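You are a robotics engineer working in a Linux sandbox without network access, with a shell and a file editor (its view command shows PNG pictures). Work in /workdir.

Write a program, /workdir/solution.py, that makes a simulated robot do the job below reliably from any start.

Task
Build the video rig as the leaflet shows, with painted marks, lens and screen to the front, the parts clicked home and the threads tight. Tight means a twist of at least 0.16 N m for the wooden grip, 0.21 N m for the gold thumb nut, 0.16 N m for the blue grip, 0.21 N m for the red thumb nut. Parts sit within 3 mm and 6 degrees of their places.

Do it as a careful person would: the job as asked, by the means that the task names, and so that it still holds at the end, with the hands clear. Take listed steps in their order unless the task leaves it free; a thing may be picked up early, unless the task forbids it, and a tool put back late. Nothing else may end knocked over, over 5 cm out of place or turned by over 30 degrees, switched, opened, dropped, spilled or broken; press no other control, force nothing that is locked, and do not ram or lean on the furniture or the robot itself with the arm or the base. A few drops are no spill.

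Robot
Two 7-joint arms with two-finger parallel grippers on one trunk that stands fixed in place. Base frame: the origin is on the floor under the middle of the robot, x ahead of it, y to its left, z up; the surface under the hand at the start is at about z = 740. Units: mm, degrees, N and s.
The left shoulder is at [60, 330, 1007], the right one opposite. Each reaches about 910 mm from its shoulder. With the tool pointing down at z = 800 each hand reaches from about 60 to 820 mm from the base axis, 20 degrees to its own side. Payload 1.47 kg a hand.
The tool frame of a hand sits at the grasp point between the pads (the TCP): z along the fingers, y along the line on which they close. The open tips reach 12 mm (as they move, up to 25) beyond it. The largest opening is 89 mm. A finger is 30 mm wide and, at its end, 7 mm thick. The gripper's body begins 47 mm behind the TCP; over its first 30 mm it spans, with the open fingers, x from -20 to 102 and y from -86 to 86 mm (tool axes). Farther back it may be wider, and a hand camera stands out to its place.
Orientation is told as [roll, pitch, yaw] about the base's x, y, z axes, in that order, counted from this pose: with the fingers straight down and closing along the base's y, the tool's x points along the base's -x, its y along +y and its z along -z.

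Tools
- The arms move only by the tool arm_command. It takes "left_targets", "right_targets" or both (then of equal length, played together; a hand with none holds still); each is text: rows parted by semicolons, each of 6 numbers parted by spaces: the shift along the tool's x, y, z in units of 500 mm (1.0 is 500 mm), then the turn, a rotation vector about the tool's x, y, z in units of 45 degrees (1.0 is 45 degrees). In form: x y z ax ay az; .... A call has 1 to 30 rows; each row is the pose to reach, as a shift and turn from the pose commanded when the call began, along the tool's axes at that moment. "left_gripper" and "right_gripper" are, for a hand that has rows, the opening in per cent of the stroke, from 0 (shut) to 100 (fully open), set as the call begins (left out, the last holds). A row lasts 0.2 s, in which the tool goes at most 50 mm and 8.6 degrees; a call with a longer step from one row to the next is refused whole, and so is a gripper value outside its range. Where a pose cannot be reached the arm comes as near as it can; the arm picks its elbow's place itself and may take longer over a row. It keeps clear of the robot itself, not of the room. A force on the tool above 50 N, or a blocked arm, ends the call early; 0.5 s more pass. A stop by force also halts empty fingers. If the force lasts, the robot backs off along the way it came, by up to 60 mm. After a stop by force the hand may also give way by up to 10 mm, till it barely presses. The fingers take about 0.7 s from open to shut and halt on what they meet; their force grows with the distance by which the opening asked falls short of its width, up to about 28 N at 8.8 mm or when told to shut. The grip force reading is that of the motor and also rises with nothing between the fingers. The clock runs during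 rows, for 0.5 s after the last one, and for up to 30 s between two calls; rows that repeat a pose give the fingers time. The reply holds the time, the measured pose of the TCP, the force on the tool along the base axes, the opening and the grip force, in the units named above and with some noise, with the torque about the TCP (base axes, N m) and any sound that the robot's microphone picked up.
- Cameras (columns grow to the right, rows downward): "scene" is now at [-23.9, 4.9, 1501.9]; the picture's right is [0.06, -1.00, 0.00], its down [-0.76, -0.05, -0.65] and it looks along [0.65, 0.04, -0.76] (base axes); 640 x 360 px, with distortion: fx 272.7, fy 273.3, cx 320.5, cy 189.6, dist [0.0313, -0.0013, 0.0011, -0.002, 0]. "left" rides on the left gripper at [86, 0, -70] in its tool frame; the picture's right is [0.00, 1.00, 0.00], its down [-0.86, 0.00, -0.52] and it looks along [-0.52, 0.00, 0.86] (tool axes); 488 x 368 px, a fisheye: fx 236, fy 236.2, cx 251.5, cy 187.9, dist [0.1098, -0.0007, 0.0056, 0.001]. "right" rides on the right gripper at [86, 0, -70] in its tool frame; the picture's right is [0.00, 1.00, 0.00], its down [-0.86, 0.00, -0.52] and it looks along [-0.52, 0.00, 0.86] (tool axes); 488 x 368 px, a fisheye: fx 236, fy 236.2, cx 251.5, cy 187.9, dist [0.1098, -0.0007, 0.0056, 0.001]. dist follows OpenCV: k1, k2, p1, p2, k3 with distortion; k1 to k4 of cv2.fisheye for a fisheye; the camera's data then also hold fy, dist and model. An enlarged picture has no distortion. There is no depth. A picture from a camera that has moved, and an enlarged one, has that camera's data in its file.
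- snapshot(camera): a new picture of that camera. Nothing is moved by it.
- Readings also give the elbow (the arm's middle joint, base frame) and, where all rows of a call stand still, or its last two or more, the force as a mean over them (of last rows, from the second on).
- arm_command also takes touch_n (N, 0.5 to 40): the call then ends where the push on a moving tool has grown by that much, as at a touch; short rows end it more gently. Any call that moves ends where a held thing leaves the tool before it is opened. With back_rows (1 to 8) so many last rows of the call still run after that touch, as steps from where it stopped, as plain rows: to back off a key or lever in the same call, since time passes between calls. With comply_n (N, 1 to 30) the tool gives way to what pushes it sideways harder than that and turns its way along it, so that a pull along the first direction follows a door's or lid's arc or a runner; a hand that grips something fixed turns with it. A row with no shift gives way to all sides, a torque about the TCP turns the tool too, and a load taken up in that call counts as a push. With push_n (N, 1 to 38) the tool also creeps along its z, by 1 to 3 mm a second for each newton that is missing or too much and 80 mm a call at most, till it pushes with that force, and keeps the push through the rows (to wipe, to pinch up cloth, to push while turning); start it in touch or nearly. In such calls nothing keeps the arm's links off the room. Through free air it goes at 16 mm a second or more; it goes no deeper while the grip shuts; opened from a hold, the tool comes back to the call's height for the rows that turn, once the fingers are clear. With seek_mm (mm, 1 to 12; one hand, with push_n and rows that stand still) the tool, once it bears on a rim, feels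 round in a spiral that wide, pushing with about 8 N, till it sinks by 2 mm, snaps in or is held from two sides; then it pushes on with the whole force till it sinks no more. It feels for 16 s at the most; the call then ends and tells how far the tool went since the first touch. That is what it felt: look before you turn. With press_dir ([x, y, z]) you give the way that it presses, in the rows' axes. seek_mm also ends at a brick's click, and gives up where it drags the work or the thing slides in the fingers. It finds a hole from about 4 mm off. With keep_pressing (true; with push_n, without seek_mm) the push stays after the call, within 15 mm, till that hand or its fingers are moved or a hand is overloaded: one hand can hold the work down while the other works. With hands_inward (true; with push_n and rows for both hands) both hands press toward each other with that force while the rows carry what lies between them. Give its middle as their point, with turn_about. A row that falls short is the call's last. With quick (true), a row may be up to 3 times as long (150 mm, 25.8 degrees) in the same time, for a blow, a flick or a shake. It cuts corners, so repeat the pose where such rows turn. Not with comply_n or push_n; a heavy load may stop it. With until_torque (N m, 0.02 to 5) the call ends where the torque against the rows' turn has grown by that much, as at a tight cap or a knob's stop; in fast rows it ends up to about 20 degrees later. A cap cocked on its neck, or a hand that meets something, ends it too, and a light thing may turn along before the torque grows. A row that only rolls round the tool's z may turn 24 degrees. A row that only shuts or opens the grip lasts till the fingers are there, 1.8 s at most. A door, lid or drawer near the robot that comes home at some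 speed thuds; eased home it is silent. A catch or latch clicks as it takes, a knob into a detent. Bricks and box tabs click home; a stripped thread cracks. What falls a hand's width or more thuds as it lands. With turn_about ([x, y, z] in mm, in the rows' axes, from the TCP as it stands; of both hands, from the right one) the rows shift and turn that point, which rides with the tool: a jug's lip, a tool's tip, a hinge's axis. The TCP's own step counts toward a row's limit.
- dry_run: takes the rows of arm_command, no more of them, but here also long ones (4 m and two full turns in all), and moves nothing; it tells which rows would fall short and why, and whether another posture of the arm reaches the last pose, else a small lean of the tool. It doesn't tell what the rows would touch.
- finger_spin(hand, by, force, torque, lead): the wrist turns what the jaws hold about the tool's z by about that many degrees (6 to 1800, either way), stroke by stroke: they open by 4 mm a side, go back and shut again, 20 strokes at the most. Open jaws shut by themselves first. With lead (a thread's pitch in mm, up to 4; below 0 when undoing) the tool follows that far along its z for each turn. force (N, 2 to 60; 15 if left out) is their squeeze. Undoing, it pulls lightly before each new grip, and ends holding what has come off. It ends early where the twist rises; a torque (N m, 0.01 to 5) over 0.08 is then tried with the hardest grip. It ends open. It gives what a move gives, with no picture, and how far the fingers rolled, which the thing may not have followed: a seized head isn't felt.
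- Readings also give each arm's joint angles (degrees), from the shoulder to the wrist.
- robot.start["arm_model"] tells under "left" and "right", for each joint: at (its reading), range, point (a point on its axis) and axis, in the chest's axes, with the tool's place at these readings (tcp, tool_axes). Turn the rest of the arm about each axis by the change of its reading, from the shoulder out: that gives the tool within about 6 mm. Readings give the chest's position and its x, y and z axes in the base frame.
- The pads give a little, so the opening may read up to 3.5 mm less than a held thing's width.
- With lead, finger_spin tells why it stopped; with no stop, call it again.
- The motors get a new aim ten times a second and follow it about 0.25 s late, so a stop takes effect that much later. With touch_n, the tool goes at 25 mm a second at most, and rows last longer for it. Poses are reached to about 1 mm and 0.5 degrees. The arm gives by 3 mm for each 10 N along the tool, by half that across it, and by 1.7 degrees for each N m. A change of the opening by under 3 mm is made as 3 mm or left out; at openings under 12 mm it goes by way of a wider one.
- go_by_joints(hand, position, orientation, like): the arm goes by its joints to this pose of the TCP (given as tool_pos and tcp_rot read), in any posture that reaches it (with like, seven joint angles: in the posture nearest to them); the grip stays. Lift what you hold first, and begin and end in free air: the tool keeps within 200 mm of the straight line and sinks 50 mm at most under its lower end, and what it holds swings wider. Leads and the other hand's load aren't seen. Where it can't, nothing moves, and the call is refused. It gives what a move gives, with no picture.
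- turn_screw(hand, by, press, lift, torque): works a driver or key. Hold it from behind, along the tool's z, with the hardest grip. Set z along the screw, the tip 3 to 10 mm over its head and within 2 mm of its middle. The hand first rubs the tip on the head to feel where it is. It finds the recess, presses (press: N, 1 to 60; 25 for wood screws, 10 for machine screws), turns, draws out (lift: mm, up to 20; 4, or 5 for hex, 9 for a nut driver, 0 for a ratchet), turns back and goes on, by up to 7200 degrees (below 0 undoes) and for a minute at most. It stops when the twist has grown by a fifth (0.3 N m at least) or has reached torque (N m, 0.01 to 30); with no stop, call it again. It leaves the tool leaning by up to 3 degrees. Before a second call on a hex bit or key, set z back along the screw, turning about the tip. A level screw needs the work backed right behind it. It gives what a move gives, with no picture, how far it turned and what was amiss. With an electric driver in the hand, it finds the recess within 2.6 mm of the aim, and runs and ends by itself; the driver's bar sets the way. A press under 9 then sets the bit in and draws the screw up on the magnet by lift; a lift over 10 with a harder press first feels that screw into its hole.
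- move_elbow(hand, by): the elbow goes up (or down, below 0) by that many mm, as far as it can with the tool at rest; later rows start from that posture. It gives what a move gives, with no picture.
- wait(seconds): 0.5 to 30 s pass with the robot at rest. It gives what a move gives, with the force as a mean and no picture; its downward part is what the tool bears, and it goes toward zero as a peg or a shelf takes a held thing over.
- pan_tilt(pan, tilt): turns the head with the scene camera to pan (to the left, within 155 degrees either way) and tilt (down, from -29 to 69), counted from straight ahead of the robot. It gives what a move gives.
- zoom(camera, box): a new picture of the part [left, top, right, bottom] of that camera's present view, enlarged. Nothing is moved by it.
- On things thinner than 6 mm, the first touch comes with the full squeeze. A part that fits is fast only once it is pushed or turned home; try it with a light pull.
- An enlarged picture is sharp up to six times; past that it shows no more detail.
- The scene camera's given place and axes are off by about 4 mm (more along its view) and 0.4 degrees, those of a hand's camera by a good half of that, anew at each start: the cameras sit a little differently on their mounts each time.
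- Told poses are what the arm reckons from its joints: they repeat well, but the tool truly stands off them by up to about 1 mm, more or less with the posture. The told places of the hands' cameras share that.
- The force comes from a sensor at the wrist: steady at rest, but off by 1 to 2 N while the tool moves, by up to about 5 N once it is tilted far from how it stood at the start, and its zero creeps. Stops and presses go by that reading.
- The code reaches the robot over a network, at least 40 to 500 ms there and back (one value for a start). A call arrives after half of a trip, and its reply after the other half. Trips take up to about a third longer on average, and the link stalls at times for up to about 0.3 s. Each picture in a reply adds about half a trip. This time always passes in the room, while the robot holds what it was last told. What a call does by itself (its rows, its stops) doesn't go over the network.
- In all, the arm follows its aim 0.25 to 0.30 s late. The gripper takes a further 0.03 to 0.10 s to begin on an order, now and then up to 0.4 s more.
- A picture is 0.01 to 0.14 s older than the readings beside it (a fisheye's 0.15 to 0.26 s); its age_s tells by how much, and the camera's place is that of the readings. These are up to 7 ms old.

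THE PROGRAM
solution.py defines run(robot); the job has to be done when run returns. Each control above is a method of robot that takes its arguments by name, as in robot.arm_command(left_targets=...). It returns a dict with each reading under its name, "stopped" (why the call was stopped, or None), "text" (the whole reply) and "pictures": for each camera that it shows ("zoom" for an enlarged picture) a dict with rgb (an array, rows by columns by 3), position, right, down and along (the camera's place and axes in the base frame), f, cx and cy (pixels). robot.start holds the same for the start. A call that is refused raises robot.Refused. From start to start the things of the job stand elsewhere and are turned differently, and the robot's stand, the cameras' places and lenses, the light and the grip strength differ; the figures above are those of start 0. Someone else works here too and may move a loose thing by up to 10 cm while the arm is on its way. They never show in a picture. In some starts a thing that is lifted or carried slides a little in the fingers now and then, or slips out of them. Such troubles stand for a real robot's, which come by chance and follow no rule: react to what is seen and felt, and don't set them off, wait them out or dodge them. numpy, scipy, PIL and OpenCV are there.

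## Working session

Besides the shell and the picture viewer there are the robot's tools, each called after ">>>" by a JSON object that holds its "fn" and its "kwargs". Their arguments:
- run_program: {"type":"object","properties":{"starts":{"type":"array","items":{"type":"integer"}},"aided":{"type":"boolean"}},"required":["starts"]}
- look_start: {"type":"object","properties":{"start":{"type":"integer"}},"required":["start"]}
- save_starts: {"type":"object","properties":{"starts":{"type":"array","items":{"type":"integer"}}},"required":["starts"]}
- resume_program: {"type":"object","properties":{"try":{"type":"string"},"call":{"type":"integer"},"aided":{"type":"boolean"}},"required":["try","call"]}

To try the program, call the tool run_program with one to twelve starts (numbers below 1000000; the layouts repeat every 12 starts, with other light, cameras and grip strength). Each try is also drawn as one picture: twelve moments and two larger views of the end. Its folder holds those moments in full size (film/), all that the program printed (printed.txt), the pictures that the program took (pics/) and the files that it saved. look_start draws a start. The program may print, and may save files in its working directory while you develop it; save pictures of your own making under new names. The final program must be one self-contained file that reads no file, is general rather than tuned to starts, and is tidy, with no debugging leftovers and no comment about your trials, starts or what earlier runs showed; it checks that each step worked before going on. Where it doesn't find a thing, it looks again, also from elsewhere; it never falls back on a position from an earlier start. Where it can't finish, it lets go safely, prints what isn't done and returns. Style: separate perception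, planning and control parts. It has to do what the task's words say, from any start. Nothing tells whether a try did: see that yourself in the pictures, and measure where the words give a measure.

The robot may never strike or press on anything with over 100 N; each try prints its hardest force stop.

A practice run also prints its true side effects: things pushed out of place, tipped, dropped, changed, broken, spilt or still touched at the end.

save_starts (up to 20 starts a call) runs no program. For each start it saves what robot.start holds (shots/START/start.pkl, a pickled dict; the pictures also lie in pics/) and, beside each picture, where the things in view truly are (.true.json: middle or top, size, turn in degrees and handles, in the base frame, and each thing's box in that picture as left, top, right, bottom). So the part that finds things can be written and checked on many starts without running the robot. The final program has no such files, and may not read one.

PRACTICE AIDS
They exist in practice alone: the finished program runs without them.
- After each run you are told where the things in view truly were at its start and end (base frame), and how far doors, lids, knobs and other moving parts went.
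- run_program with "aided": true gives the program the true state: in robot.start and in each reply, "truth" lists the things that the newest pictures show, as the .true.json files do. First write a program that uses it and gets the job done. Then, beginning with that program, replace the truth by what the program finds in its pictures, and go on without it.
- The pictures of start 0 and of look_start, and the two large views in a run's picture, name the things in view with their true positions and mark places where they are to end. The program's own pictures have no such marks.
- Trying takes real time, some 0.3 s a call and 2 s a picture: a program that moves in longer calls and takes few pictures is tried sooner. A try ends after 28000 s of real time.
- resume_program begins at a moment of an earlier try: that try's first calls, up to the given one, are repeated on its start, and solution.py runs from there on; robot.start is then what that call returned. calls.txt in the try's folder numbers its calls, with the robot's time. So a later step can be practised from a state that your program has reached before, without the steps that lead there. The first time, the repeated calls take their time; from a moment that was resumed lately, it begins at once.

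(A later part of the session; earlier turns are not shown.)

```bash
cd /workdir && cat src/d_perception.py src/e_tracking.py
```

```text
# ======================================================================================================
# Perception: pictures, and fitting models to their edges
# ======================================================================================================

def corners(boxes):
    """The eight corners of each box."""
    pick = np.array(list(itertools.product((0, 1), repeat=3)))
    return boxes[:, pick, np.arange(3)]


class Picture:
    """An enlarged picture, with the convex bodies of the robot that may stand in its way."""

    def __init__(self, shot, camera, mount, robot_bodies):
        axes = Rotation.from_matrix(np.c_[shot["right"], shot["down"], shot["along"]]).as_matrix()
        self.camera, self.rgb, self.f, self.centre = camera, shot["rgb"], shot["f"], np.array([shot["cx"], shot["cy"]])
        self.size = np.array(self.rgb.shape[1::-1])
        self.told = pose(shot["position"], axes)
        self.pose = self.told @ mount
        self.free = ~self.outline(robot_bodies, 1.5)

    @property
    def eye(self):
        return self.pose[:3, 3]

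    def project(self, points):
        """The pixel of each point, and the size of a pixel there."""
        q = (points - self.eye) @ self.pose[:3, :3]
        depth = np.maximum(q[..., 2], 5.0)
        return q[..., :2] / depth[..., None] * self.f + self.centre, depth / self.f

    def inside(self, pixels, border=0):
        return ((pixels >= border) & (pixels <= self.size - 1 - border)).all(-1)

    def shows(self, points, border=3):
        pixels = self.project(points)[0]
        at = np.clip(np.round(pixels), 0, self.size - 1).astype(int)
        return self.inside(pixels, border) & self.free[at[..., 1], at[..., 0]]

    def outline(self, bodies, margin=0.0):
        """The mask of convex bodies given by their corners."""
        mask = np.zeros(self.rgb.shape[:2], np.uint8)
        for points in bodies:
            pixels, grain = self.project(points)
            if grain.max() * self.f > 10:
                hull = cv2.convexHull(np.round(np.clip(pixels, -2e4, 2e4)).astype(np.int32))
                cv2.fillConvexPoly(mask, hull, 1)
                cv2.polylines(mask, [hull], True, 1, int(min(2 * margin / grain.mean(), 20)) + 1)
        return mask > 0

    @cached_property
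    def smooth(self):
        return cv2.GaussianBlur(np.sqrt(self.rgb.astype(np.float32)), (0, 0), 0.8)

    def nearest_edges(self, pixels, normals, reach):
        """The offset along each normal to the likeliest edge within reach, and that edge's strength (0 to 1)."""
        steps = np.arange(-reach - 2, reach + 3, dtype=float)
        tangents = normals[:, ::-1] * [-1, 1]
        profile = 0
        for aside in (-1.5, 0, 1.5):
            grid = (pixels[:, None] + steps[:, None] * normals[:, None] + aside * tangents[:, None]).astype(np.float32)
            profile = profile + cv2.remap(self.smooth, grid, None, cv2.INTER_LINEAR, borderMode=cv2.BORDER_REPLICATE) / 3
        slope = np.linalg.norm(profile[:, 2:] - profile[:, :-2], axis=2)
        steps, middle = steps[2:-2], slope[:, 1:-1]
        peaks = (middle >= slope[:, 2:]) & (middle > slope[:, :-2])
        merit = peaks * np.minimum(middle, 1.5) * np.exp(-0.5 * (steps / (0.6 * reach)) ** 2)
        i, j = np.arange(len(pixels)), merit.argmax(1)
        a, b, c = slope[i, j], slope[i, j + 1], slope[i, j + 2]
        offsets = steps[j] + np.clip(0.5 * (a - c) / np.minimum(a - 2 * b + c, -1e-6), -1, 1)
        return offsets, np.clip((b - 0.2) / 0.5, 0, 1) * (merit.max(1) > 0)


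@dataclass(eq=False)
class Thing:
    part: Part
    pose: np.ndarray

    @property
    def middle(self):
        return apply(self.pose, self.part.shape.middle)

    @property
    def skin(self):
        return apply(self.pose, self.part.shape.skin)

    @property
    def bodies(self):
        shape = self.part.shape
        return [apply(self.pose, v) for v, _ in shape.pieces[:shape.solids]]

    def hides(self, points, eye):
        back = inv(self.pose)
        return self.part.shape.hides(apply(back, points), apply(back, eye))


def unhidden(points, eye, things):
    seen = np.ones(len(points), bool)
    if len(points):
        middle = points.mean(0)
        ray, spread = unit(eye - middle), np.linalg.norm(points - middle, axis=1).max()
        for thing in things:
            offset, room = thing.middle - middle, spread + thing.part.shape.radius
            if offset @ ray > -room and np.linalg.norm(np.cross(offset, ray)) < room:
                seen[seen] = ~thing.hides(points[seen], eye)
    return seen


class Guess:
    """Things that move as one, with how far off they may be: three shifts and three turns in the given frame."""

    def __init__(self, things, spread, frame=None):
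        self.things = [Thing(thing.part, thing.pose) for thing in things]
        self.spread = np.array(spread, float)
        self.frame = pose(things[0].middle) if frame is None else frame
        self.moved = np.zeros(6)
        self.doubt = self.spread        # what is left of the spread after a fit
        self.support = 0.0              # the share of its lines that the pictures show
        self.seen = 0.0                 # the length of its lines that were in view

    @property
    def pose(self):
        return self.things[0].pose

    def motion(self, steps):
        return self.frame @ pose(steps[..., :3], rot(steps[..., 3:])) @ inv(self.frame)

    def move(self, step):
        self.moved = self.moved + step
        for thing in self.things:
            thing.pose = self.motion(step) @ thing.pose


def levers(frame, points, normals):
    """How far shifts and turns of a frame move points along normals."""
    return np.c_[normals @ frame[:3, :3], np.radians(np.cross(points - frame[:3, 3], normals)) @ frame[:3, :3]]


def model_lines(thing, picture, others):
    """The points, directions and lengths of the lines that a thing should show in a picture."""
    shape = thing.part.shape
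    pixel, grain = picture.project(thing.middle)
    if not picture.inside(pixel, -1.3 * shape.radius / grain):
        return np.zeros((0, 3)), np.zeros((0, 3)), np.zeros(0)
    index, lengths = shape.visible_edges(apply(inv(thing.pose), picture.eye), 900 if shape.radius > 100 else 400)
    points, along = apply(thing.pose, shape.edge_points[index]), shape.edge_along[index] @ thing.pose[:3, :3].T
    keep = picture.shows(points)
    keep[keep] = unhidden(points[keep], picture.eye, others)
    lengths = lengths * np.linalg.norm(np.cross(unit(points - picture.eye), along), axis=1)
    return points[keep], along[keep], lengths[keep]


def fit_edges(guesses, pictures, others=(), reaches=(3, 2, 1.3, 0.8), sway=1.0):
    """Moves the guesses till their lines lie on the pictures' edges; each picture may be a little off, too."""
    sways = [0.6 if p.camera == "scene" else 0.15 + np.linalg.norm(p.eye - guesses[0].frame[:3, 3]) / 600 for p in pictures]
    spread = np.concatenate([g.spread for g in guesses] + [sway * np.repeat(sways, 2)])
    total = np.concatenate([g.moved for g in guesses] + [np.zeros(2 * len(pictures))])
    things = [thing for guess in guesses for thing in guess.things]
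    lines = {}
    for turn, reach in enumerate(reaches):
        found = []
        for (g, guess), (p, picture) in itertools.product(enumerate(guesses), enumerate(pictures)):
            for thing in guess.things:
                if turn % 2 == 0:
                    points, along, length = model_lines(thing, picture, [t for t in things if t is not thing] + list(others))
                    lines[thing, p] = apply(inv(thing.pose), points), along @ thing.pose[:3, :3], length
                points, along, length = lines[thing, p]
                if not len(points):
                    continue
                points, along = apply(thing.pose, points), along @ thing.pose[:3, :3].T
                normals = unit(np.cross(points - picture.eye, along))
                flat = normals @ picture.pose[:3, :2]
                pixels, grain = picture.project(points)
                own_sway = 6 * len(guesses) + 2 * p + np.arange(2)
                offsets, strength = picture.nearest_edges(pixels + total[own_sway] / grain[:, None], unit(flat),
                                                          max(2, int(np.ceil(reach / grain.mean()))))
                row = np.zeros((len(points), len(spread)))
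                row[:, 6 * g:6 * g + 6], row[:, own_sway] = levers(guess.frame, points, normals), flat
                found.append((row, offsets * grain * np.linalg.norm(flat, axis=1), grain, length, strength, np.full(len(row), g)))
        if not found:
            return
        rows, misses, grains, lengths, strengths, owners = map(np.concatenate, zip(*found))
        weights, step = strengths * lengths / 10 / (0.22 + 0.25 * grains) ** 2, np.zeros(len(spread))
        for _ in range(6):
            robust = weights / (1 + ((misses - rows @ step) / np.maximum(0.35 * reach, 0.4 * grains)) ** 2)
            normal = (rows.T * robust) @ rows + np.diag(spread ** -2.0)
            step = np.linalg.solve(normal, rows.T @ (robust * misses) - total / spread ** 2)
        total += step
        doubt = np.sqrt(np.diag(np.linalg.inv(normal)))
        close = np.abs(misses - rows @ step) < 0.4 + 0.5 * grains
        for g, guess in enumerate(guesses):
            guess.move(step[6 * g:6 * g + 6])
            guess.doubt, guess.seen = doubt[6 * g:6 * g + 6], lengths[owners == g].sum()
            guess.support = (lengths * strengths * close)[owners == g].sum() / max(guess.seen, 1e-6)


# ======================================================================================================
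# Perception: keeping track of things
# ======================================================================================================

def recheck(thing, views, ground, others):
    """A loose thing as fresh views show it at about the same place, or None if it is not there."""
    kept = best_sighting(thing.part, [thing.pose], views, ground, others)
    fresh = reconsider(thing, views, ground, others)
    best = kept if kept and (fresh is None or kept.merit > 0.88 * fresh.merit) else fresh
    return best.thing if best and best.quality > 0.5 else None


def facing(thing, views, others):
    """Of the poses that differ only by the place of its mark, the one that the views bear out; and if they are sure."""
    twins = [Thing(thing.part, thing.pose @ T) for T in thing.part.twins]
    shown = np.array([mark_shown(twin, views, others) for twin in twins])
    best = shown.argmax() if shown.max() > shown[0] + 0.2 else 0
    return twins[best], shown[best] - np.delete(shown, best).max(initial=-1) > 0.45


def fit_in_hand(thing, tool, views, others):
    """A guess of a held thing, fitted to the views; it may have slid or swung between the pads."""
    part, frame, spread = thing.part, tool @ pose(12 * Z), np.array([4, 0.4, 4, 0.8, 6, 0.8])

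    def merit(poses):
        area, length, _, lines = agreement(part, poses, views)
        return area / (0.2 * part.shape.radius + 2) + length - 0.1 * lines

    steps = np.random.default_rng(0).normal(0, 1, (1500, 6)) * [5, 0, 5, 0, 11, 0]
    poses = Guess([thing], spread, frame).motion(steps) @ thing.pose
    rated = []
    for bonus, T in [(1.1, thing.pose)] + [(1.0, T) for _, T in distinct(part, zip(merit(poses), poses), 3, 6)]:
        guess = Guess([Thing(part, T)], spread, frame)
        fit_edges([guess], [view.picture for view in views], others, (4, 3, 2, 1.3, 0.8))
        rated.append((bonus * (merit(guess.pose[None])[0] + guess.seen * (guess.support - 0.4)), guess))
    return max(rated, key=lambda pair: pair[0])[1]


def fit_rig(scene, pictures, others):
    """Fits the rig as one body, if it is about where it was; tells whether it is."""
    plate, guesses = scene.rig[PLATE].pose, []
    for offset in itertools.product((0, -6, 6), (0, -6, 6), [0]):
        things = [Thing(thing.part, shifted(thing.pose, offset)) for thing in scene.rig.values()]
        guesses.append(Guess(things, [4, 4, 0.3, 0.1, 0.1, 1.5], plate))
        fit_edges(guesses[-1:], pictures, others, (4, 3, 2, 1.3, 0.8))
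        if guesses[-1].support > 0.62:
            break
    best = max(guesses, key=lambda guess: guess.support - 0.02 * min(np.linalg.norm(guess.moved[:2]), 6))
    found = best.support > 0.3 + 0.03 * min(np.linalg.norm(best.moved[:2]), 6)
    if found:
        scene.move_rig(best.pose)
    return found


def fit_pair(held, parent, pictures, others):
    """Fits a guess of a part together with the thing that takes it, so that their relation is exact; returns its seat."""
    seat = parent.pose @ pose(held.things[0].part.seat)
    holder = Guess([parent], [0.8, 0.8, 0.5, 0.3, 0.3, 0.7], seat)
    fit_edges([held, holder], pictures, others, (1.6, 1.2, 0.8, 0.8))
    return holder.pose @ pose(held.things[0].part.seat)


def colours_shown(thing, views, others):
    """The share of the thing's faces in view that have its colours."""
    shape, alike, count = thing.part.shape, 0, 3
    for view in views:
        picture = view.picture
        points, piece, _ = shape.surface(frame_along(apply(inv(thing.pose), picture.eye) - shape.middle), shape.radius / 16, True)
        points = apply(thing.pose, points)
        seen = picture.shows(points)
        seen[seen] = unhidden(points[seen], picture.eye, others)
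        pixels, colours = np.round(picture.project(points[seen])[0]).astype(int), np.array(shape.colours, object)[piece[seen]]
        for colour in set(colours) - {None}:
            own = pixels[colours == colour]
            alike, count = alike + np.sum(view.distance(colour, (own[:, 1], own[:, 0])) < 20), count + len(own)
    return alike / count


def fit_at_seat(thing, seat, views, others):
    """A guess of a part that was left in this pose at its seat, and may have sunk in; None if it is not seen there."""
    part, rated = thing.part, []
    seats = seat @ part.spins
    seat = seats[gap(seats, thing.pose)[1].argmin()]
    top = np.clip(thing.pose[2, 3] - seat[2, 3], 0, part.entry)
    for T in [shifted(seat, height * Z) for height in np.arange(0, top + 5, 4)] + [thing.pose]:
        guess = Guess([Thing(part, T)], [1.5, 1.5, 3, 2, 2, 2])
        fit_edges([guess], [view.picture for view in views], others, (3, 2, 1.3, 0.8))
        shown = colours_shown(guess.things[0], views, others)
        rated.append((guess.support + shown, shown, guess))
    rating, shown, guess = max(rated, key=lambda entry: entry[0])
    return guess if rating > 1.0 and shown > 0.4 else None


def misfit(thing, seat):
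    """How far a part is beside its seat and above it, and by how many degrees it is turned."""
    part = thing.part
    turn = angle(thing.pose[:3, 2], seat[:3, 2]) if part.turns == ROUND else gap(seat @ part.spins, thing.pose)[1].min()
    return np.linalg.norm(thing.pose[:2, 3] - seat[:2, 3]), thing.pose[2, 3] - seat[2, 3], turn


def in_mouth(thing, seat):
    """Whether a part sits in its seat, so that a push or a turn would drive it home."""
    return np.less(misfit(thing, seat), (3.5, (thing.part.entry + thing.part.travel) / (1 + bool(thing.part.travel)) + 1, 7)).all()


def whole_rig(scene):
    """What has been built so far as one part, in the base plate's frame."""
    back = inv(scene.rig[PLATE].pose)
    return Part("rig", [(apply(back @ thing.pose, points), colour)
                        for thing in scene.rig.values() for points, colour in thing.part.model], fixed=True)
```

```bash
cd /workdir && cat src/e_finding.py
```

```text
# ======================================================================================================
# Perception: finding things
# ======================================================================================================

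# Brightness, redness and blueness on a log scale; then how much brightness, saturation and hue vary.
COLOURS = {
    "mat": (-0.42, -0.33, -0.14, 0.3, 0.07, 0.05), "wood": (-0.02, 0.17, -0.32, 0.25, 0.07, 0.04),
    "red": (-1.05, 1.3, -0.24, 0.45, 0.33, 0.12), "orange": (-0.54, 0.54, -0.88, 0.35, 0.2, 0.08),
    "yellow": (-0.65, 0.27, -1.35, 0.4, 0.33, 0.09), "gold": (-0.45, 0.22, -1.08, 0.4, 0.25, 0.07),
    "purple": (-0.6, 0.31, 0.66, 0.35, 0.16, 0.07), "blue": (-0.65, -0.58, 0.52, 0.35, 0.15, 0.09),
    "teal": (-0.4, -0.85, 0.0, 0.35, 0.16, 0.06), "lime": (-0.38, -0.33, -0.97, 0.35, 0.25, 0.1),
    "brown": (-0.8, 0.31, -0.35, 0.33, 0.12, 0.05), "black": (-1.35, 0.0, -0.08, 0.35, 0.11, 0.11),
    "grey": (-0.68, -0.04, 0.02, 0.3, 0.05, 0.04), "metal": (-0.2, -0.03, 0.01, 0.45, 0.04, 0.04),
    "steel": (0.15, -0.04, 0.0, 0.33, 0.04, 0.04), "white": (0.08, -0.02, -0.06, 0.3, 0.04, 0.04),
    "stand": (-0.3, 0.12, -0.33, 0.35, 0.07, 0.07), "screen": (-0.78, -0.3, 0.15, 0.3, 0.1, 0.05), "leds": (-0.07, 0.04, -0.29, 0.35, 0.2, 0.06),
}
TONE_AXES = np.array([[1 / 3, 1, 0], [1 / 3, -1, -1], [1 / 3, 0, 1]], np.float32)
DIRECTIONS = sphere(90)


class Evidence:
    """A picture's colours and edges, less what the known things in it account for."""

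    def __init__(self, picture, ground=None, known=()):
        self.picture = picture
        self.tones = self._balanced(cv2.GaussianBlur(picture.rgb.astype(np.float32), (0, 0), 0.7), picture.free)
        self.maps = {None: np.zeros(picture.free.shape, np.int8)}
        mat, wood = self.distance("mat"), self.distance("wood")
        self.wooden, self.stands = wood < 12, np.zeros_like(picture.free)
        if ground is not None:
            on_mat = picture.outline([ground.mat(-2)])
            mat[~picture.outline([ground.mat(2)])], wood[on_mat] = 99, 99
            stands = on_mat & (self.distance("stand") < np.minimum(np.minimum(self.distance("brown"), mat), 8))
            self.stands = cv2.morphologyEx(stands.view(np.uint8), cv2.MORPH_OPEN, np.ones((3, 3))) > 0
            picture.free = picture.free & (cv2.dilate(self.stands.view(np.uint8), np.ones((5, 5))) == 0)
        self.open = picture.free.copy()
        self.open[[0, -1]] = self.open[:, [0, -1]] = False
        self.novelty = np.minimum(np.minimum(mat, wood), 25).astype(np.float16)     # how unlike the ground
        for thing in known:
            self.claim(thing)

    @staticmethod
    def _balanced(rgb, free):
        """Takes exposure and colour cast out, going by the mat, the table and neutral things."""
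        references = np.array([COLOURS[name][:3] for name in ("mat", "wood", "steel")])
        sample, gain = rgb[::7, ::7][free[::7, ::7]], np.full(3, 1 / 130)
        for spread in (0.2, 0.15, 0.1, 0.07):
            misses = (np.log(sample * gain + 0.07) @ TONE_AXES)[:, None] - references
            weights = np.exp(-0.5 * np.sum(misses[..., 1:] ** 2, -1) / spread ** 2)[..., None]
            weights = weights * [[1, 1, 1], [1, 1, 1], [0.02, 0.3, 0.3]]
            gain = gain / np.exp((weights * misses).sum((0, 1)) / (weights.sum((0, 1)) + 10) @ np.linalg.inv(TONE_AXES))
        return (np.log(rgb * gain.astype(np.float32) + 0.07) @ TONE_AXES).astype(np.float16)

    def distance(self, colour, where=...):
        """The squared distance of pixels from a colour, in units of its spread."""
        *mean, brightness, saturation, hue = COLOURS[colour]
        a, b = unit(mean[1:])
        axes = np.array([[1, 0, 0], [0, a, -b], [0, b, a]]) / [brightness, saturation, hue]
        scaled = (self.tones[where] - np.float32(mean)) @ axes.astype(np.float32)
        return np.einsum("...i,...i", scaled, scaled)

    def likeness(self, colour):
        """From -100 to 100 for each pixel: is it of this colour, and not just the ground?"""
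        if colour not in self.maps:
            novelty = self.novelty.astype(np.float32)
            least = np.clip(5 * novelty - 150, -100, -35)       # something else may just stand in front
            self.maps[colour] = np.clip(20 * (np.minimum(novelty, 13) - self.distance(colour)), least, 100).astype(np.int8)
        return self.maps[colour]

    @cached_property
    def edges(self):
        """The nearby edges of each pixel, as a complex number with twice their angle."""
        smooth = self.picture.smooth
        gx, gy = (cv2.Sobel(smooth, cv2.CV_32F, *order, scale=0.25) for order in ((1, 0), (0, 1)))
        doubled = np.dstack([(gy * gy - gx * gx).sum(2), -2 * (gx * gy).sum(2)])
        power = np.linalg.norm(doubled, axis=2)
        grain = cv2.erode(self.wooden.view(np.uint8), np.ones((5, 5)))
        ridge = (power > 0.6 * cv2.dilate(power, np.ones((3, 3)))) & (grain == 0)
        doubled *= (ridge * np.clip((np.sqrt(power) - 0.25) / 0.7, 0, 1) / (power + 1e-6))[..., None]
        doubled = 2.2 * cv2.GaussianBlur(doubled, (0, 0), 1.8)
        return (doubled / np.maximum(np.linalg.norm(doubled, axis=2, keepdims=True), 1)).view(np.complex64)[..., 0]

    def claim(self, thing):
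        """Closes the pixels that show this thing."""
        pixel, grain = self.picture.project(thing.middle)
        if self.picture.inside(pixel, -1.3 * thing.part.shape.radius / grain):
            where = self.picture.outline(thing.bodies, 1.0)
            colours = set(thing.part.shape.colours) - {None} | ({"metal", "black"} if thing.part is LEAFLET else set())
            where[where] = np.min([self.distance(colour, where) for colour in colours], 0) < 16
            self.open &= cv2.morphologyEx(where.view(np.uint8), cv2.MORPH_CLOSE, np.ones((5, 5))) == 0

    def count_as_ground(self, plate):
        """Takes the base plate's steel for one more colour of the ground, on which things may lie."""
        where = self.picture.outline(plate.bodies, 1.0)
        self.novelty[where] = np.minimum(self.novelty[where], self.distance("steel", where))
        where = self.picture.outline(plate.bodies[1:], 1.0)
        self.open[where] &= self.distance("black", where) > 16

    def from_above(self, image, xs, ys, z):
        """An image of the picture's size, read at the points of a grid; zero outside."""
        pixels = self.picture.project(np.dstack([*np.meshgrid(xs, ys, indexing="ij"), np.broadcast_to(z, (len(xs), len(ys)))]))[0]
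        return cv2.remap(image.astype(np.float32), pixels.astype(np.float32), None, cv2.INTER_LINEAR)


@dataclass
class Ground:
    """The table and the mat on it."""
    level: float
    centre: np.ndarray
    axes: np.ndarray
    half: np.ndarray

    def inside_mat(self, points):
        """How far inside the mat's edge the points are."""
        return (self.half - np.abs((points[..., :2] - self.centre) @ self.axes)).min(-1)

    def height(self, points):
        return self.level + MAT_THICKNESS * (self.inside_mat(points) > 0)

    def clearance(self, part, poses):
        """How far above the ground a part is in these poses."""
        points = apply(poses, feet(part))
        return (points[..., 2] - self.height(points)).min(-1)

    def settled(self, part, poses):
        return shifted(poses, np.multiply.outer(-self.clearance(part, poses), Z))

    def mat(self, margin=0.0):
        flat = self.centre + np.array(list(itertools.product((-1, 1), repeat=2))) * (self.half + margin) @ self.axes.T
        return np.c_[flat, np.full(4, self.level + MAT_THICKNESS)]


class Relief(Ground):
    """The ground with the tops of things on it, given as points."""
    PITCH = 4.0

    def __init__(self, ground, points):
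        super().__init__(ground.level, ground.centre, ground.axes, ground.half)
        self.origin = points[:, :2].min(0) - 1.5 * self.PITCH
        cells = ((points[:, :2] - self.origin) / self.PITCH).astype(int)
        self.tops = np.zeros(cells.max(0) + 2)
        np.maximum.at(self.tops, tuple(cells.T), points[:, 2])

    def height(self, points):
        cells = np.clip((points[..., :2] - self.origin) / self.PITCH, 0, np.subtract(self.tops.shape, 1)).astype(int)
        return np.maximum(super().height(points), self.tops[cells[..., 0], cells[..., 1]])


def find_ground(views, level):
    xs, ys = np.arange(250, 1050, 2.0), np.arange(-800, 800, 2.0)
    votes = sum(view.from_above(np.where(view.distance("mat") < 10, 1, -0.6) * view.open, xs, ys, level + MAT_THICKNESS)
                for view in views)
    green = cv2.morphologyEx((votes > 0.3).view(np.uint8), cv2.MORPH_OPEN, np.ones((4, 4)))
    count, labels, stats, _ = cv2.connectedComponentsWithStats(cv2.dilate(green, np.ones((15, 15))))
    if count < 2:
        raise Trouble("the mat is not in view")
    i, j = np.nonzero(green * (labels == 1 + stats[1:, cv2.CC_STAT_AREA].argmax()))
    points = np.c_[xs[i], ys[j]]
    axes = rot(cv2.minAreaRect(points.astype(np.float32))[2] * Z)[:2, :2]
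    low, high = np.percentile(points @ axes, [0.15, 99.85], axis=0)
    return Ground(level, axes @ (low + high) / 2, axes, (high - low) / 2 + 1)


@lru_cache(None)
def feet(part):
    shape = part.shape
    return np.vstack([shape.vertices[ConvexHull(shape.vertices).vertices][:64], thinned(shape.skin, 50)])


@lru_cache(None)
def looks(part):
    """For each direction of view: points on its faces and lines, their colours and directions, and their weights."""
    shape, table, count = part.shape, [], 72 if part.shape.radius < 100 else 160
    names = list(dict.fromkeys(shape.colours))
    for direction in DIRECTIONS:
        points, piece, area = shape.surface(frame_along(direction), shape.radius / 14, painted=True)
        index, lengths = shape.visible_edges(shape.middle + (400 + shape.radius) * direction, 250)
        faces, lines = (np.random.default_rng(0).choice(n, count, replace=n < count) for n in (len(points), len(index)))
        along = shape.edge_along[index]
        lengths = lengths * np.linalg.norm(np.cross(along, direction), axis=1)
        table.append((np.vstack([points[faces], shape.edge_points[index][lines]]),
                      [names.index(shape.colours[i]) for i in piece[faces]], along[lines],
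                      area * len(points) / count, lengths[lines] * len(index) / count))
    points, colours, along, areas, lengths = (np.array(column) for column in zip(*table))
    return points.astype(np.float32), names, colours, along.astype(np.float32), areas, lengths


def agreement(part, poses, views):
    """For each pose: the area (mm2) and the length of lines (mm) that agree with the views, and those in view."""
    points, names, colours, along, areas, lengths = looks(part)
    count, sums = colours.shape[1], np.zeros((4, len(poses)))
    for view in views:
        picture = view.picture
        pixel, grain = picture.project(apply(poses, part.shape.middle[None])[:, 0])
        near = np.nonzero(picture.inside(pixel, -(part.shape.radius / grain)[:, None]))[0]
        if not len(near):
            continue
        local = (inv(picture.pose) @ poses[near]).astype(np.float32)
        middle = apply(local, part.shape.middle[None])[:, 0]
        k = np.argmin(np.einsum("nij,ni->nj", local[:, :3, :3], middle) @ DIRECTIONS.T, axis=1)
        q = apply(local, points[k])
        scale = picture.f / np.maximum(q[..., 2], 5)
        u, v = (np.clip(q[..., i] * scale + picture.centre[i] + 0.5, 0, picture.size[i] - 1).astype(int) for i in (0, 1))
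        at = v * picture.size[0] + u
        shown = view.open.take(at)
        alike = np.zeros((len(near), count))
        for index, name in enumerate(names):
            own = colours[k] == index
            alike[own] = view.likeness(name).take(at[:, :count][own]) / 100
        flat = local[:, :2, :3] - (middle[:, :2] / middle[:, 2:])[..., None].astype(np.float32) * local[:, 2:3, :3]
        heading = np.ascontiguousarray(along[k] @ flat.swapaxes(1, 2)).view(np.complex64)[..., 0] + np.float32(1e-6)
        lined = (view.edges.take(at[:, count:]) * heading.conj() / heading).real
        faces = shown[:, :count] * areas[k, None] * np.not_equal(names, None)[colours[k]]
        lines = shown[:, count:] * lengths[k]
        sums[:, near] += [(faces * alike).sum(1), (lines * lined).sum(1), faces.sum(1), lines.sum(1)]
    return sums


def nearest_face(part, poses):
    """The part's own direction that would point down if it lay as it can, and how far the poses lean from that."""
    downs = np.vstack([part.spins[:, :3, :3] @ down for down, _ in part.faces])
    leans = angle(-poses[..., 2, None, :3], downs)
    return downs[leans.argmin(-1)], leans.min(-1)


def merits(part, poses, views, ground):
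    """How well poses explain the views, less a toll for floating, sinking and leaning."""
    area, length, _, lines = agreement(part, poses, views)
    merit = area / (0.2 * part.shape.radius + 2)
    merit += np.abs(merit) * (np.clip(length / (lines + 1), 0, 1) - 0.6) + length - 0.1 * lines
    lift = ground.clearance(part, poses)
    toll = np.minimum(0.02 * np.maximum(lift, -3 * lift - 3), 0.2 + 0.004 * np.abs(lift))
    toll += np.minimum(0.006 * nearest_face(part, poses)[1], 0.15) + 0.05 * (poses[:, 2, 2] < 0.9)
    return merit - np.abs(merit) * toll


def likely_places(part, views, ground, height, region, count):
    """The middles of the patches of the part's colours, supposing that they are this high above the ground."""
    xs, ys = (np.arange(low, high, 4.0) for low, high in region)
    colours, uses = np.unique(looks(part)[2], return_counts=True)
    names = [looks(part)[1][c] for c in colours[uses > 0.15 * uses.sum()]]
    z = np.maximum(ground.height(np.dstack(np.meshgrid(xs, ys, indexing="ij"))), ground.level + MAT_THICKNESS) + height
    votes, cover = 0, 0.5
    for view in views:
        alike = np.max([view.likeness(name) for name in names], 0).clip(0) * view.open
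        votes, cover = votes + view.from_above(alike, xs, ys, z), cover + view.from_above(view.open, xs, ys, z)
    blur = max(np.median(part.shape.high - part.shape.low), min(part.shape.radius, 60)) / 12
    votes = (votes / cover) ** 1.5
    votes = cv2.GaussianBlur(votes, (0, 0), blur) - 0.8 * cv2.GaussianBlur(votes, (0, 0), 2.5 * blur)
    i, j = np.nonzero((votes == cv2.dilate(votes, np.ones((7, 7)))) & (votes > max(8, 0.12 * votes.max())))
    return [(xs[i[k]], ys[j[k]], 0) for k in np.argsort(-votes[i, j])[:count]]


def tried_poses(part, views, ground, place, down, scatter):
    """(merit, pose) pairs from trying a way to lie at every turn, round a place."""
    shape, count = part.shape, 12 * int(16 + 0.4 * part.shape.radius)
    R = rot(np.outer(np.arange(count) * 360 / count, Z)) @ rot(aligning(down, -Z))
    anchors = shape.middle + np.random.default_rng(0).normal(0, 1.5 + scatter * (shape.high - shape.low), (count, 3))
    poses = ground.settled(part, pose(place - np.einsum("nij,nj->ni", R, anchors), R))
    merit = merits(part, poses, views, ground).reshape(12, -1)
    return list(zip(merit.max(1), poses.reshape(12, -1, 4, 4)[np.arange(12), merit.argmax(1)]))


def rough_poses(part, views, ground, region):
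    """The same for every way to lie and every likely place in the region."""
    shape, places, rated = part.shape, {}, []
    for down, _ in part.faces:
        height = 12 * round(((shape.vertices - shape.middle) @ down).max() / 12)
        if height not in places:
            places[height] = likely_places(part, views, ground, height, region, 6)
        for place in places[height]:
            rated += tried_poses(part, views, ground, place, down, 0.12)
    return rated


def grid_poses(part, views, ground, region, step, yaws):
    """(merit, pose) pairs from trying an upright thing all over a region."""
    grid = np.array(list(itertools.product(*(np.arange(low, high + 1, step) for low, high in region), [0], yaws)))
    poses = ground.settled(part, pose(grid[:, :3], rot(np.outer(grid[:, 3], Z))))
    merit = merits(part, poses, views, ground)
    return [(merit[i], poses[i]) for i in np.argsort(-merit)[:200]]


def polished(part, rated, views, ground, seeds=30, keep=4):
    """The few poses that explain the views best, bred from the rated ones."""
    random, shape, brood = np.random.default_rng(0), part.shape, 36
    reach = min(1, 60 / shape.radius)
    scale = np.r_[1.5 + 0.04 * (shape.high - shape.low), reach * np.array([0, 0, 8] if part.fixed else [7, 7, 8])]
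    best = distinct(part, rated, seeds, 22)

    def moved(parents, steps):
        parents = np.broadcast_to(parents, steps.shape[:-1] + (4, 4)).reshape(-1, 4, 4)
        steps = steps.reshape(-1, 6)
        poses = turned(parents @ pose(steps[:, :3]), steps[:, 3:], apply(parents, shape.middle[None])[:, 0])
        lift = ground.clearance(part, poses)
        poses = shifted(poses, np.outer(np.where(part.fixed | (lift < 3), -lift, -1), Z))
        return poses, merits(part, poses, views, ground)

    for size in (1, 1, 0.8, 0.7, 0.6, 0.45, 0.35, 0.25) if best else ():
        parents = np.array([T for _, T in best])
        steps = random.normal(0, size, (len(best), brood, 6)) * scale
        steps[:, ::3, 3:5] = 0
        poses, merit = moved(parents[:, None], steps)
        order = np.argsort(-merit.reshape(-1, brood), axis=1)
        blends, blend_merit = moved(parents, np.take_along_axis(steps, order[:, :5, None], 1).mean(1))
        first = order[:, 0] + brood * np.arange(len(best))
        families = zip(best, zip(merit[first], poses[first]), zip(blend_merit, blends))
        best = distinct(part, [max(family, key=lambda pair: pair[0]) for family in families], int(keep + 0.7 * seeds * size ** 2), 15)
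    return [T for merit, T in best[:keep] if merit > 0.6 * best[0][0]]


def distinct(part, rated, most, degrees):
    """The best of (merit, pose) pairs, leaving out those that lie near a better one."""
    kept, centred = [], pose(part.shape.middle)
    for merit, T in sorted(rated, key=lambda pair: -pair[0]):
        if kept:
            apart, turn = gap(np.array([K for _, K in kept])[:, None] @ part.spins @ centred, T @ centred)
            if ((apart < 4 + 0.15 * part.shape.radius) & (turn < degrees)).any():
                continue
        kept.append((merit, T))
        if len(kept) == most:
            break
    return kept


def mark_shown(thing, views, others=()):
    """From -1 to 1: do the views show the part's mark where this pose has it? 0 if none of them would."""
    if thing.part.mark is None:
        return 0.0
    limits, colour, share = thing.part.mark
    grid = np.array(list(itertools.product(*(np.linspace(a[0], a[-1], 12 if len(a) > 1 else 1) for a in limits))))
    points = apply(thing.pose, grid)
    normal = thing.pose[:3, :3] @ thing.part.mark_normal
    total, weight = 0.0, 0.5
    for view in views:
        picture = view.picture
        seen = picture.shows(points) & (angle(picture.eye - points[0], normal) < 72)
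        seen[seen] = unhidden(points[seen] + 0.3 * normal, picture.eye, [thing, *others])
        if seen.mean() > 0.3:
            pixels, grain = picture.project(points[seen])
            where = tuple(np.round(pixels).astype(int).T[::-1])
            body = max(set(thing.part.shape.colours) - {None, colour}, key=thing.part.shape.colours.count)
            if share > 0.5:
                found = np.mean(view.distance(colour, where) < view.distance(body, where)) / share
            else:
                tones = view.tones[where].astype(float)
                found = np.mean(np.linalg.norm(tones - np.median(tones, 0), axis=1) > 0.22) / share
            trust = seen.mean() * np.cos(np.radians(angle(picture.eye - points[0], normal))) / grain.mean()
            total, weight = total + trust * np.clip(3 * found - 1, -1, 1), weight + trust
    return total / weight


def refine(thing, pictures, ground, others, spread=1.0, reaches=(3, 2, 1.3, 0.8)):
    """Fits a loose thing to the pictures; if it then lies about flat on even ground, it is made to lie flat."""
    part = thing.part
    turn = spread * min(8, 300 / part.shape.radius)
    guess = Guess([thing], [4 * spread, 4 * spread, 2.5 * spread, turn, turn, turn])
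    if not part.fixed:
        fit_edges([guess], pictures, others, reaches)
    down, leaning = nearest_face(part, guess.pose)
    flat = ground.settled(part, turned(guess.pose, aligning(guess.pose[:3, :3] @ down, -Z), guess.things[0].middle))
    under = apply(flat, feet(part))
    even = np.ptp(ground.height(under)) < 0.7
    if part.fixed or even and np.abs(under - apply(guess.pose, feet(part)))[:, 2].max() < 2.2 and leaning < 5:
        guess = Guess([Thing(part, flat)], [3 * spread, 3 * spread, 0.5, 0.2, 0.2, turn])
        fit_edges([guess], pictures, others, reaches if part.fixed else reaches[-2:])
    return guess


@dataclass(eq=False)
class Sighting:
    thing: Thing
    merit: float
    quality: float      # near 1 if colours and lines agree throughout
    area: float         # how much of its colours was in view


def overlaps(thing, others):
    """Whether a thing would take up the room of another."""
    points = thinned(thing.skin, 150)
    return any(np.mean(other.part.shape.distance(apply(inv(other.pose), points)) < -2) > 0.1 for other in others
               if np.linalg.norm(other.middle - thing.middle) < other.part.shape.radius + thing.part.shape.radius)


def best_sighting(part, poses, views, ground, known):
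    sightings = []
    for T in poses:
        near = [view for view in views if view.picture.shows(thinned(Thing(part, T).skin, 20)).any()]
        guess = refine(Thing(part, T), [view.picture for view in near], ground, known, 1.5, (5, 4, 3, 2, 1.3, 0.8))
        if not overlaps(guess.things[0], known):
            area, _, faces, _ = agreement(part, guess.pose[None], near)[:, 0]
            merit = merits(part, guess.pose[None], near, ground)[0] + guess.seen * (guess.support - 0.4)
            merit += 0.15 * abs(merit) * mark_shown(guess.things[0], near, known)
            sightings.append(Sighting(guess.things[0], merit, 0.6 * guess.support + 0.4 * area / max(faces, 1.0), area))
    return max((s for s in sightings if s.quality > 0.35), key=lambda s: s.merit, default=None)


def find(part, views, ground, known, region):
    """The best sighting of a loose part in the region, or None."""
    return best_sighting(part, polished(part, rough_poses(part, views, ground, region), views, ground), views, ground, known)


def reconsider(thing, views, ground, known):
    """The best sighting of a part where this one lies, among all the ways in which it could lie there."""
    part = thing.part
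    views = [view for view in views if view.picture.shows(thinned(thing.skin, 20)).any()]
    rated = [pair for down in [down for down, _ in part.faces] + list(sphere(12))
             for pair in tried_poses(part, views, ground, thing.middle, down, 0.04)]
    return best_sighting(part, [thing.pose] + polished(part, rated, views, ground, 70, 7), views, ground, known)


def find_upright(part, views, ground, known, region):
    """The same for a big thing that stands upright and faces the robot."""
    rated = grid_poses(part, views, ground, region, 14, range(-30, 31, 10))
    return best_sighting(part, polished(part, rated, views, ground), views, ground, known)


def find_all(parts, views, ground, known, region):
    """Finds several parts, the surest first, so that none is mistaken for another one of its colour."""
    found, sightings, fresh = [], dict.fromkeys(parts), set()
    while sightings:
        best = max(filter(None, sightings.values()), key=lambda s: s.quality + 0.15 * np.log(max(s.merit, 1)), default=None)
        doubtful = [part for part in sightings if part not in fresh]
        if best is not None:
            area, _, faces, _ = agreement(best.thing.part, best.thing.pose[None], views)[:, 0]
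            changed = abs(area - best.area) > 0.1 * faces or best.quality < 0.55
            doubtful = [part for part in doubtful if part is best.thing.part and changed]
        for part in doubtful:
            sightings[part] = find(part, views, ground, [*known, *found], region)
        fresh.update(doubtful)
        if doubtful:
            continue
        if best is None:
            break
        del sightings[best.thing.part]
        fresh.clear()
        best = reconsider(best.thing, views, ground, [*known, *found]) or best
        found.append(best.thing)
        for view in views:
            view.claim(best.thing)
    return found


def find_clutter(views, ground, known, region, pitch=3.0):
    """Points on the stands, and on any unknown thing: where no view shows the ground and some show something else."""
    xs, ys = (np.arange(low, high, pitch) for low, high in region)
    grid = np.dstack(np.meshgrid(xs, ys, indexing="ij"))
    floor, stands, strangers, points = ground.height(grid), True, True, []
    for height in (5, 10, 15, 23, 33, 45, 59, 75):
        counts = 0
        for view in views:
            layers = np.dstack([view.open & (view.novelty <= 16), view.open & (view.novelty > 16), view.stands])
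            on_table, on_mat = (view.from_above(layers, xs, ys, ground.level + height + extra) for extra in (0, MAT_THICKNESS))
            counts = counts + (np.where((floor > ground.level)[..., None], on_mat, on_table) > 0.6)
        bare, strange, wooden = np.moveaxis(counts, 2, 0)
        stands = stands & (bare == 0) & (wooden > 0) & (height < 16) & (ground.inside_mat(grid) > 3)
        stands &= cv2.blur(stands.astype(np.float32), (3, 3)) > 0.3
        strangers = strangers & (bare == 0) & (strange > 1)
        strangers = cv2.morphologyEx(strangers.view(np.uint8), cv2.MORPH_OPEN, np.ones((5, 5))) > 0
        points.append(np.c_[grid[stands | strangers], floor[stands | strangers] + height])
    points = np.vstack(points)
    for thing in known:
        points = points[thing.part.shape.distance(apply(inv(thing.pose), points)) > 3]
    return points


def around(point, radius):
    return (point[0] - radius, point[0] + radius), (point[1] - radius, point[1] + radius)


def plate_in(picture, ground, rough):
    """The base plate's pose as this one picture has it, or None."""
    guesses = []
    rated = grid_poses(PLATE, [Evidence(picture)], ground, around(rough.pose[:3, 3], 24), 2, rotvec(rough.pose[:3, :3])[2:])
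    for _, T in distinct(PLATE, rated, 1, 10) + rated[10:50:20]:
        guesses.append(Guess([Thing(PLATE, T)], [8, 8, 8, 0.7, 0.7, 2]))
        fit_edges(guesses[-1:], [picture], reaches=(6, 5, 4, 3, 2, 1.3, 1, 0.8), sway=0.01)
    best = max(guesses, key=lambda guess: guess.support * guess.seen)
    return best.pose if best.support > 0.6 and best.seen > 900 else None


def calibrate(sightings, level):
    """From (picture, plate pose in it) pairs: the plate's pose, and how each camera really sits on its mount."""
    cameras = ("scene",) + HANDS
    first = sightings[-1][1]

    def unpack(x):
        plate = pose((*(first[:2, 3] + x[:2]), level + MAT_THICKNESS + x[2]), rot(x[3] * Z))
        return plate, {c: pose(m[:3], rot(m[3:])) for c, m in zip(cameras, x[4:].reshape(3, 6))}

    def misses(x):
        plate, mounts = unpack(x)
        result = [x / [50, 50, 1.2, 200, 4, 4, 8, 0.4, 0.4, 0.4, *[2.5, 2.5, 5, 0.25, 0.25, 0.25] * 2]]
        for picture, seen in sightings:
            a, b = inv(picture.pose) @ seen, inv(picture.told @ mounts[picture.camera]) @ plate
            ray = unit(a[:3, 3])
            miss = np.r_[(a - b)[:3, 3] @ frame_along(ray), rotvec(a[:3, :3] @ b[:3, :3].T) @ frame_along(ray)]
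            result.append(miss / ([0.2, 0.2, 2, 0.25, 0.25, 0.05] if picture.camera == "scene" else [0.4, 0.4, 0.6, 0.15, 0.15, 0.12]))
        return np.concatenate(result)

    start = np.r_[0, 0, 0, rotvec(first[:3, :3])[2], np.zeros(18)]
    return unpack(least_squares(misses, start, loss="soft_l1", f_scale=2).x)
```

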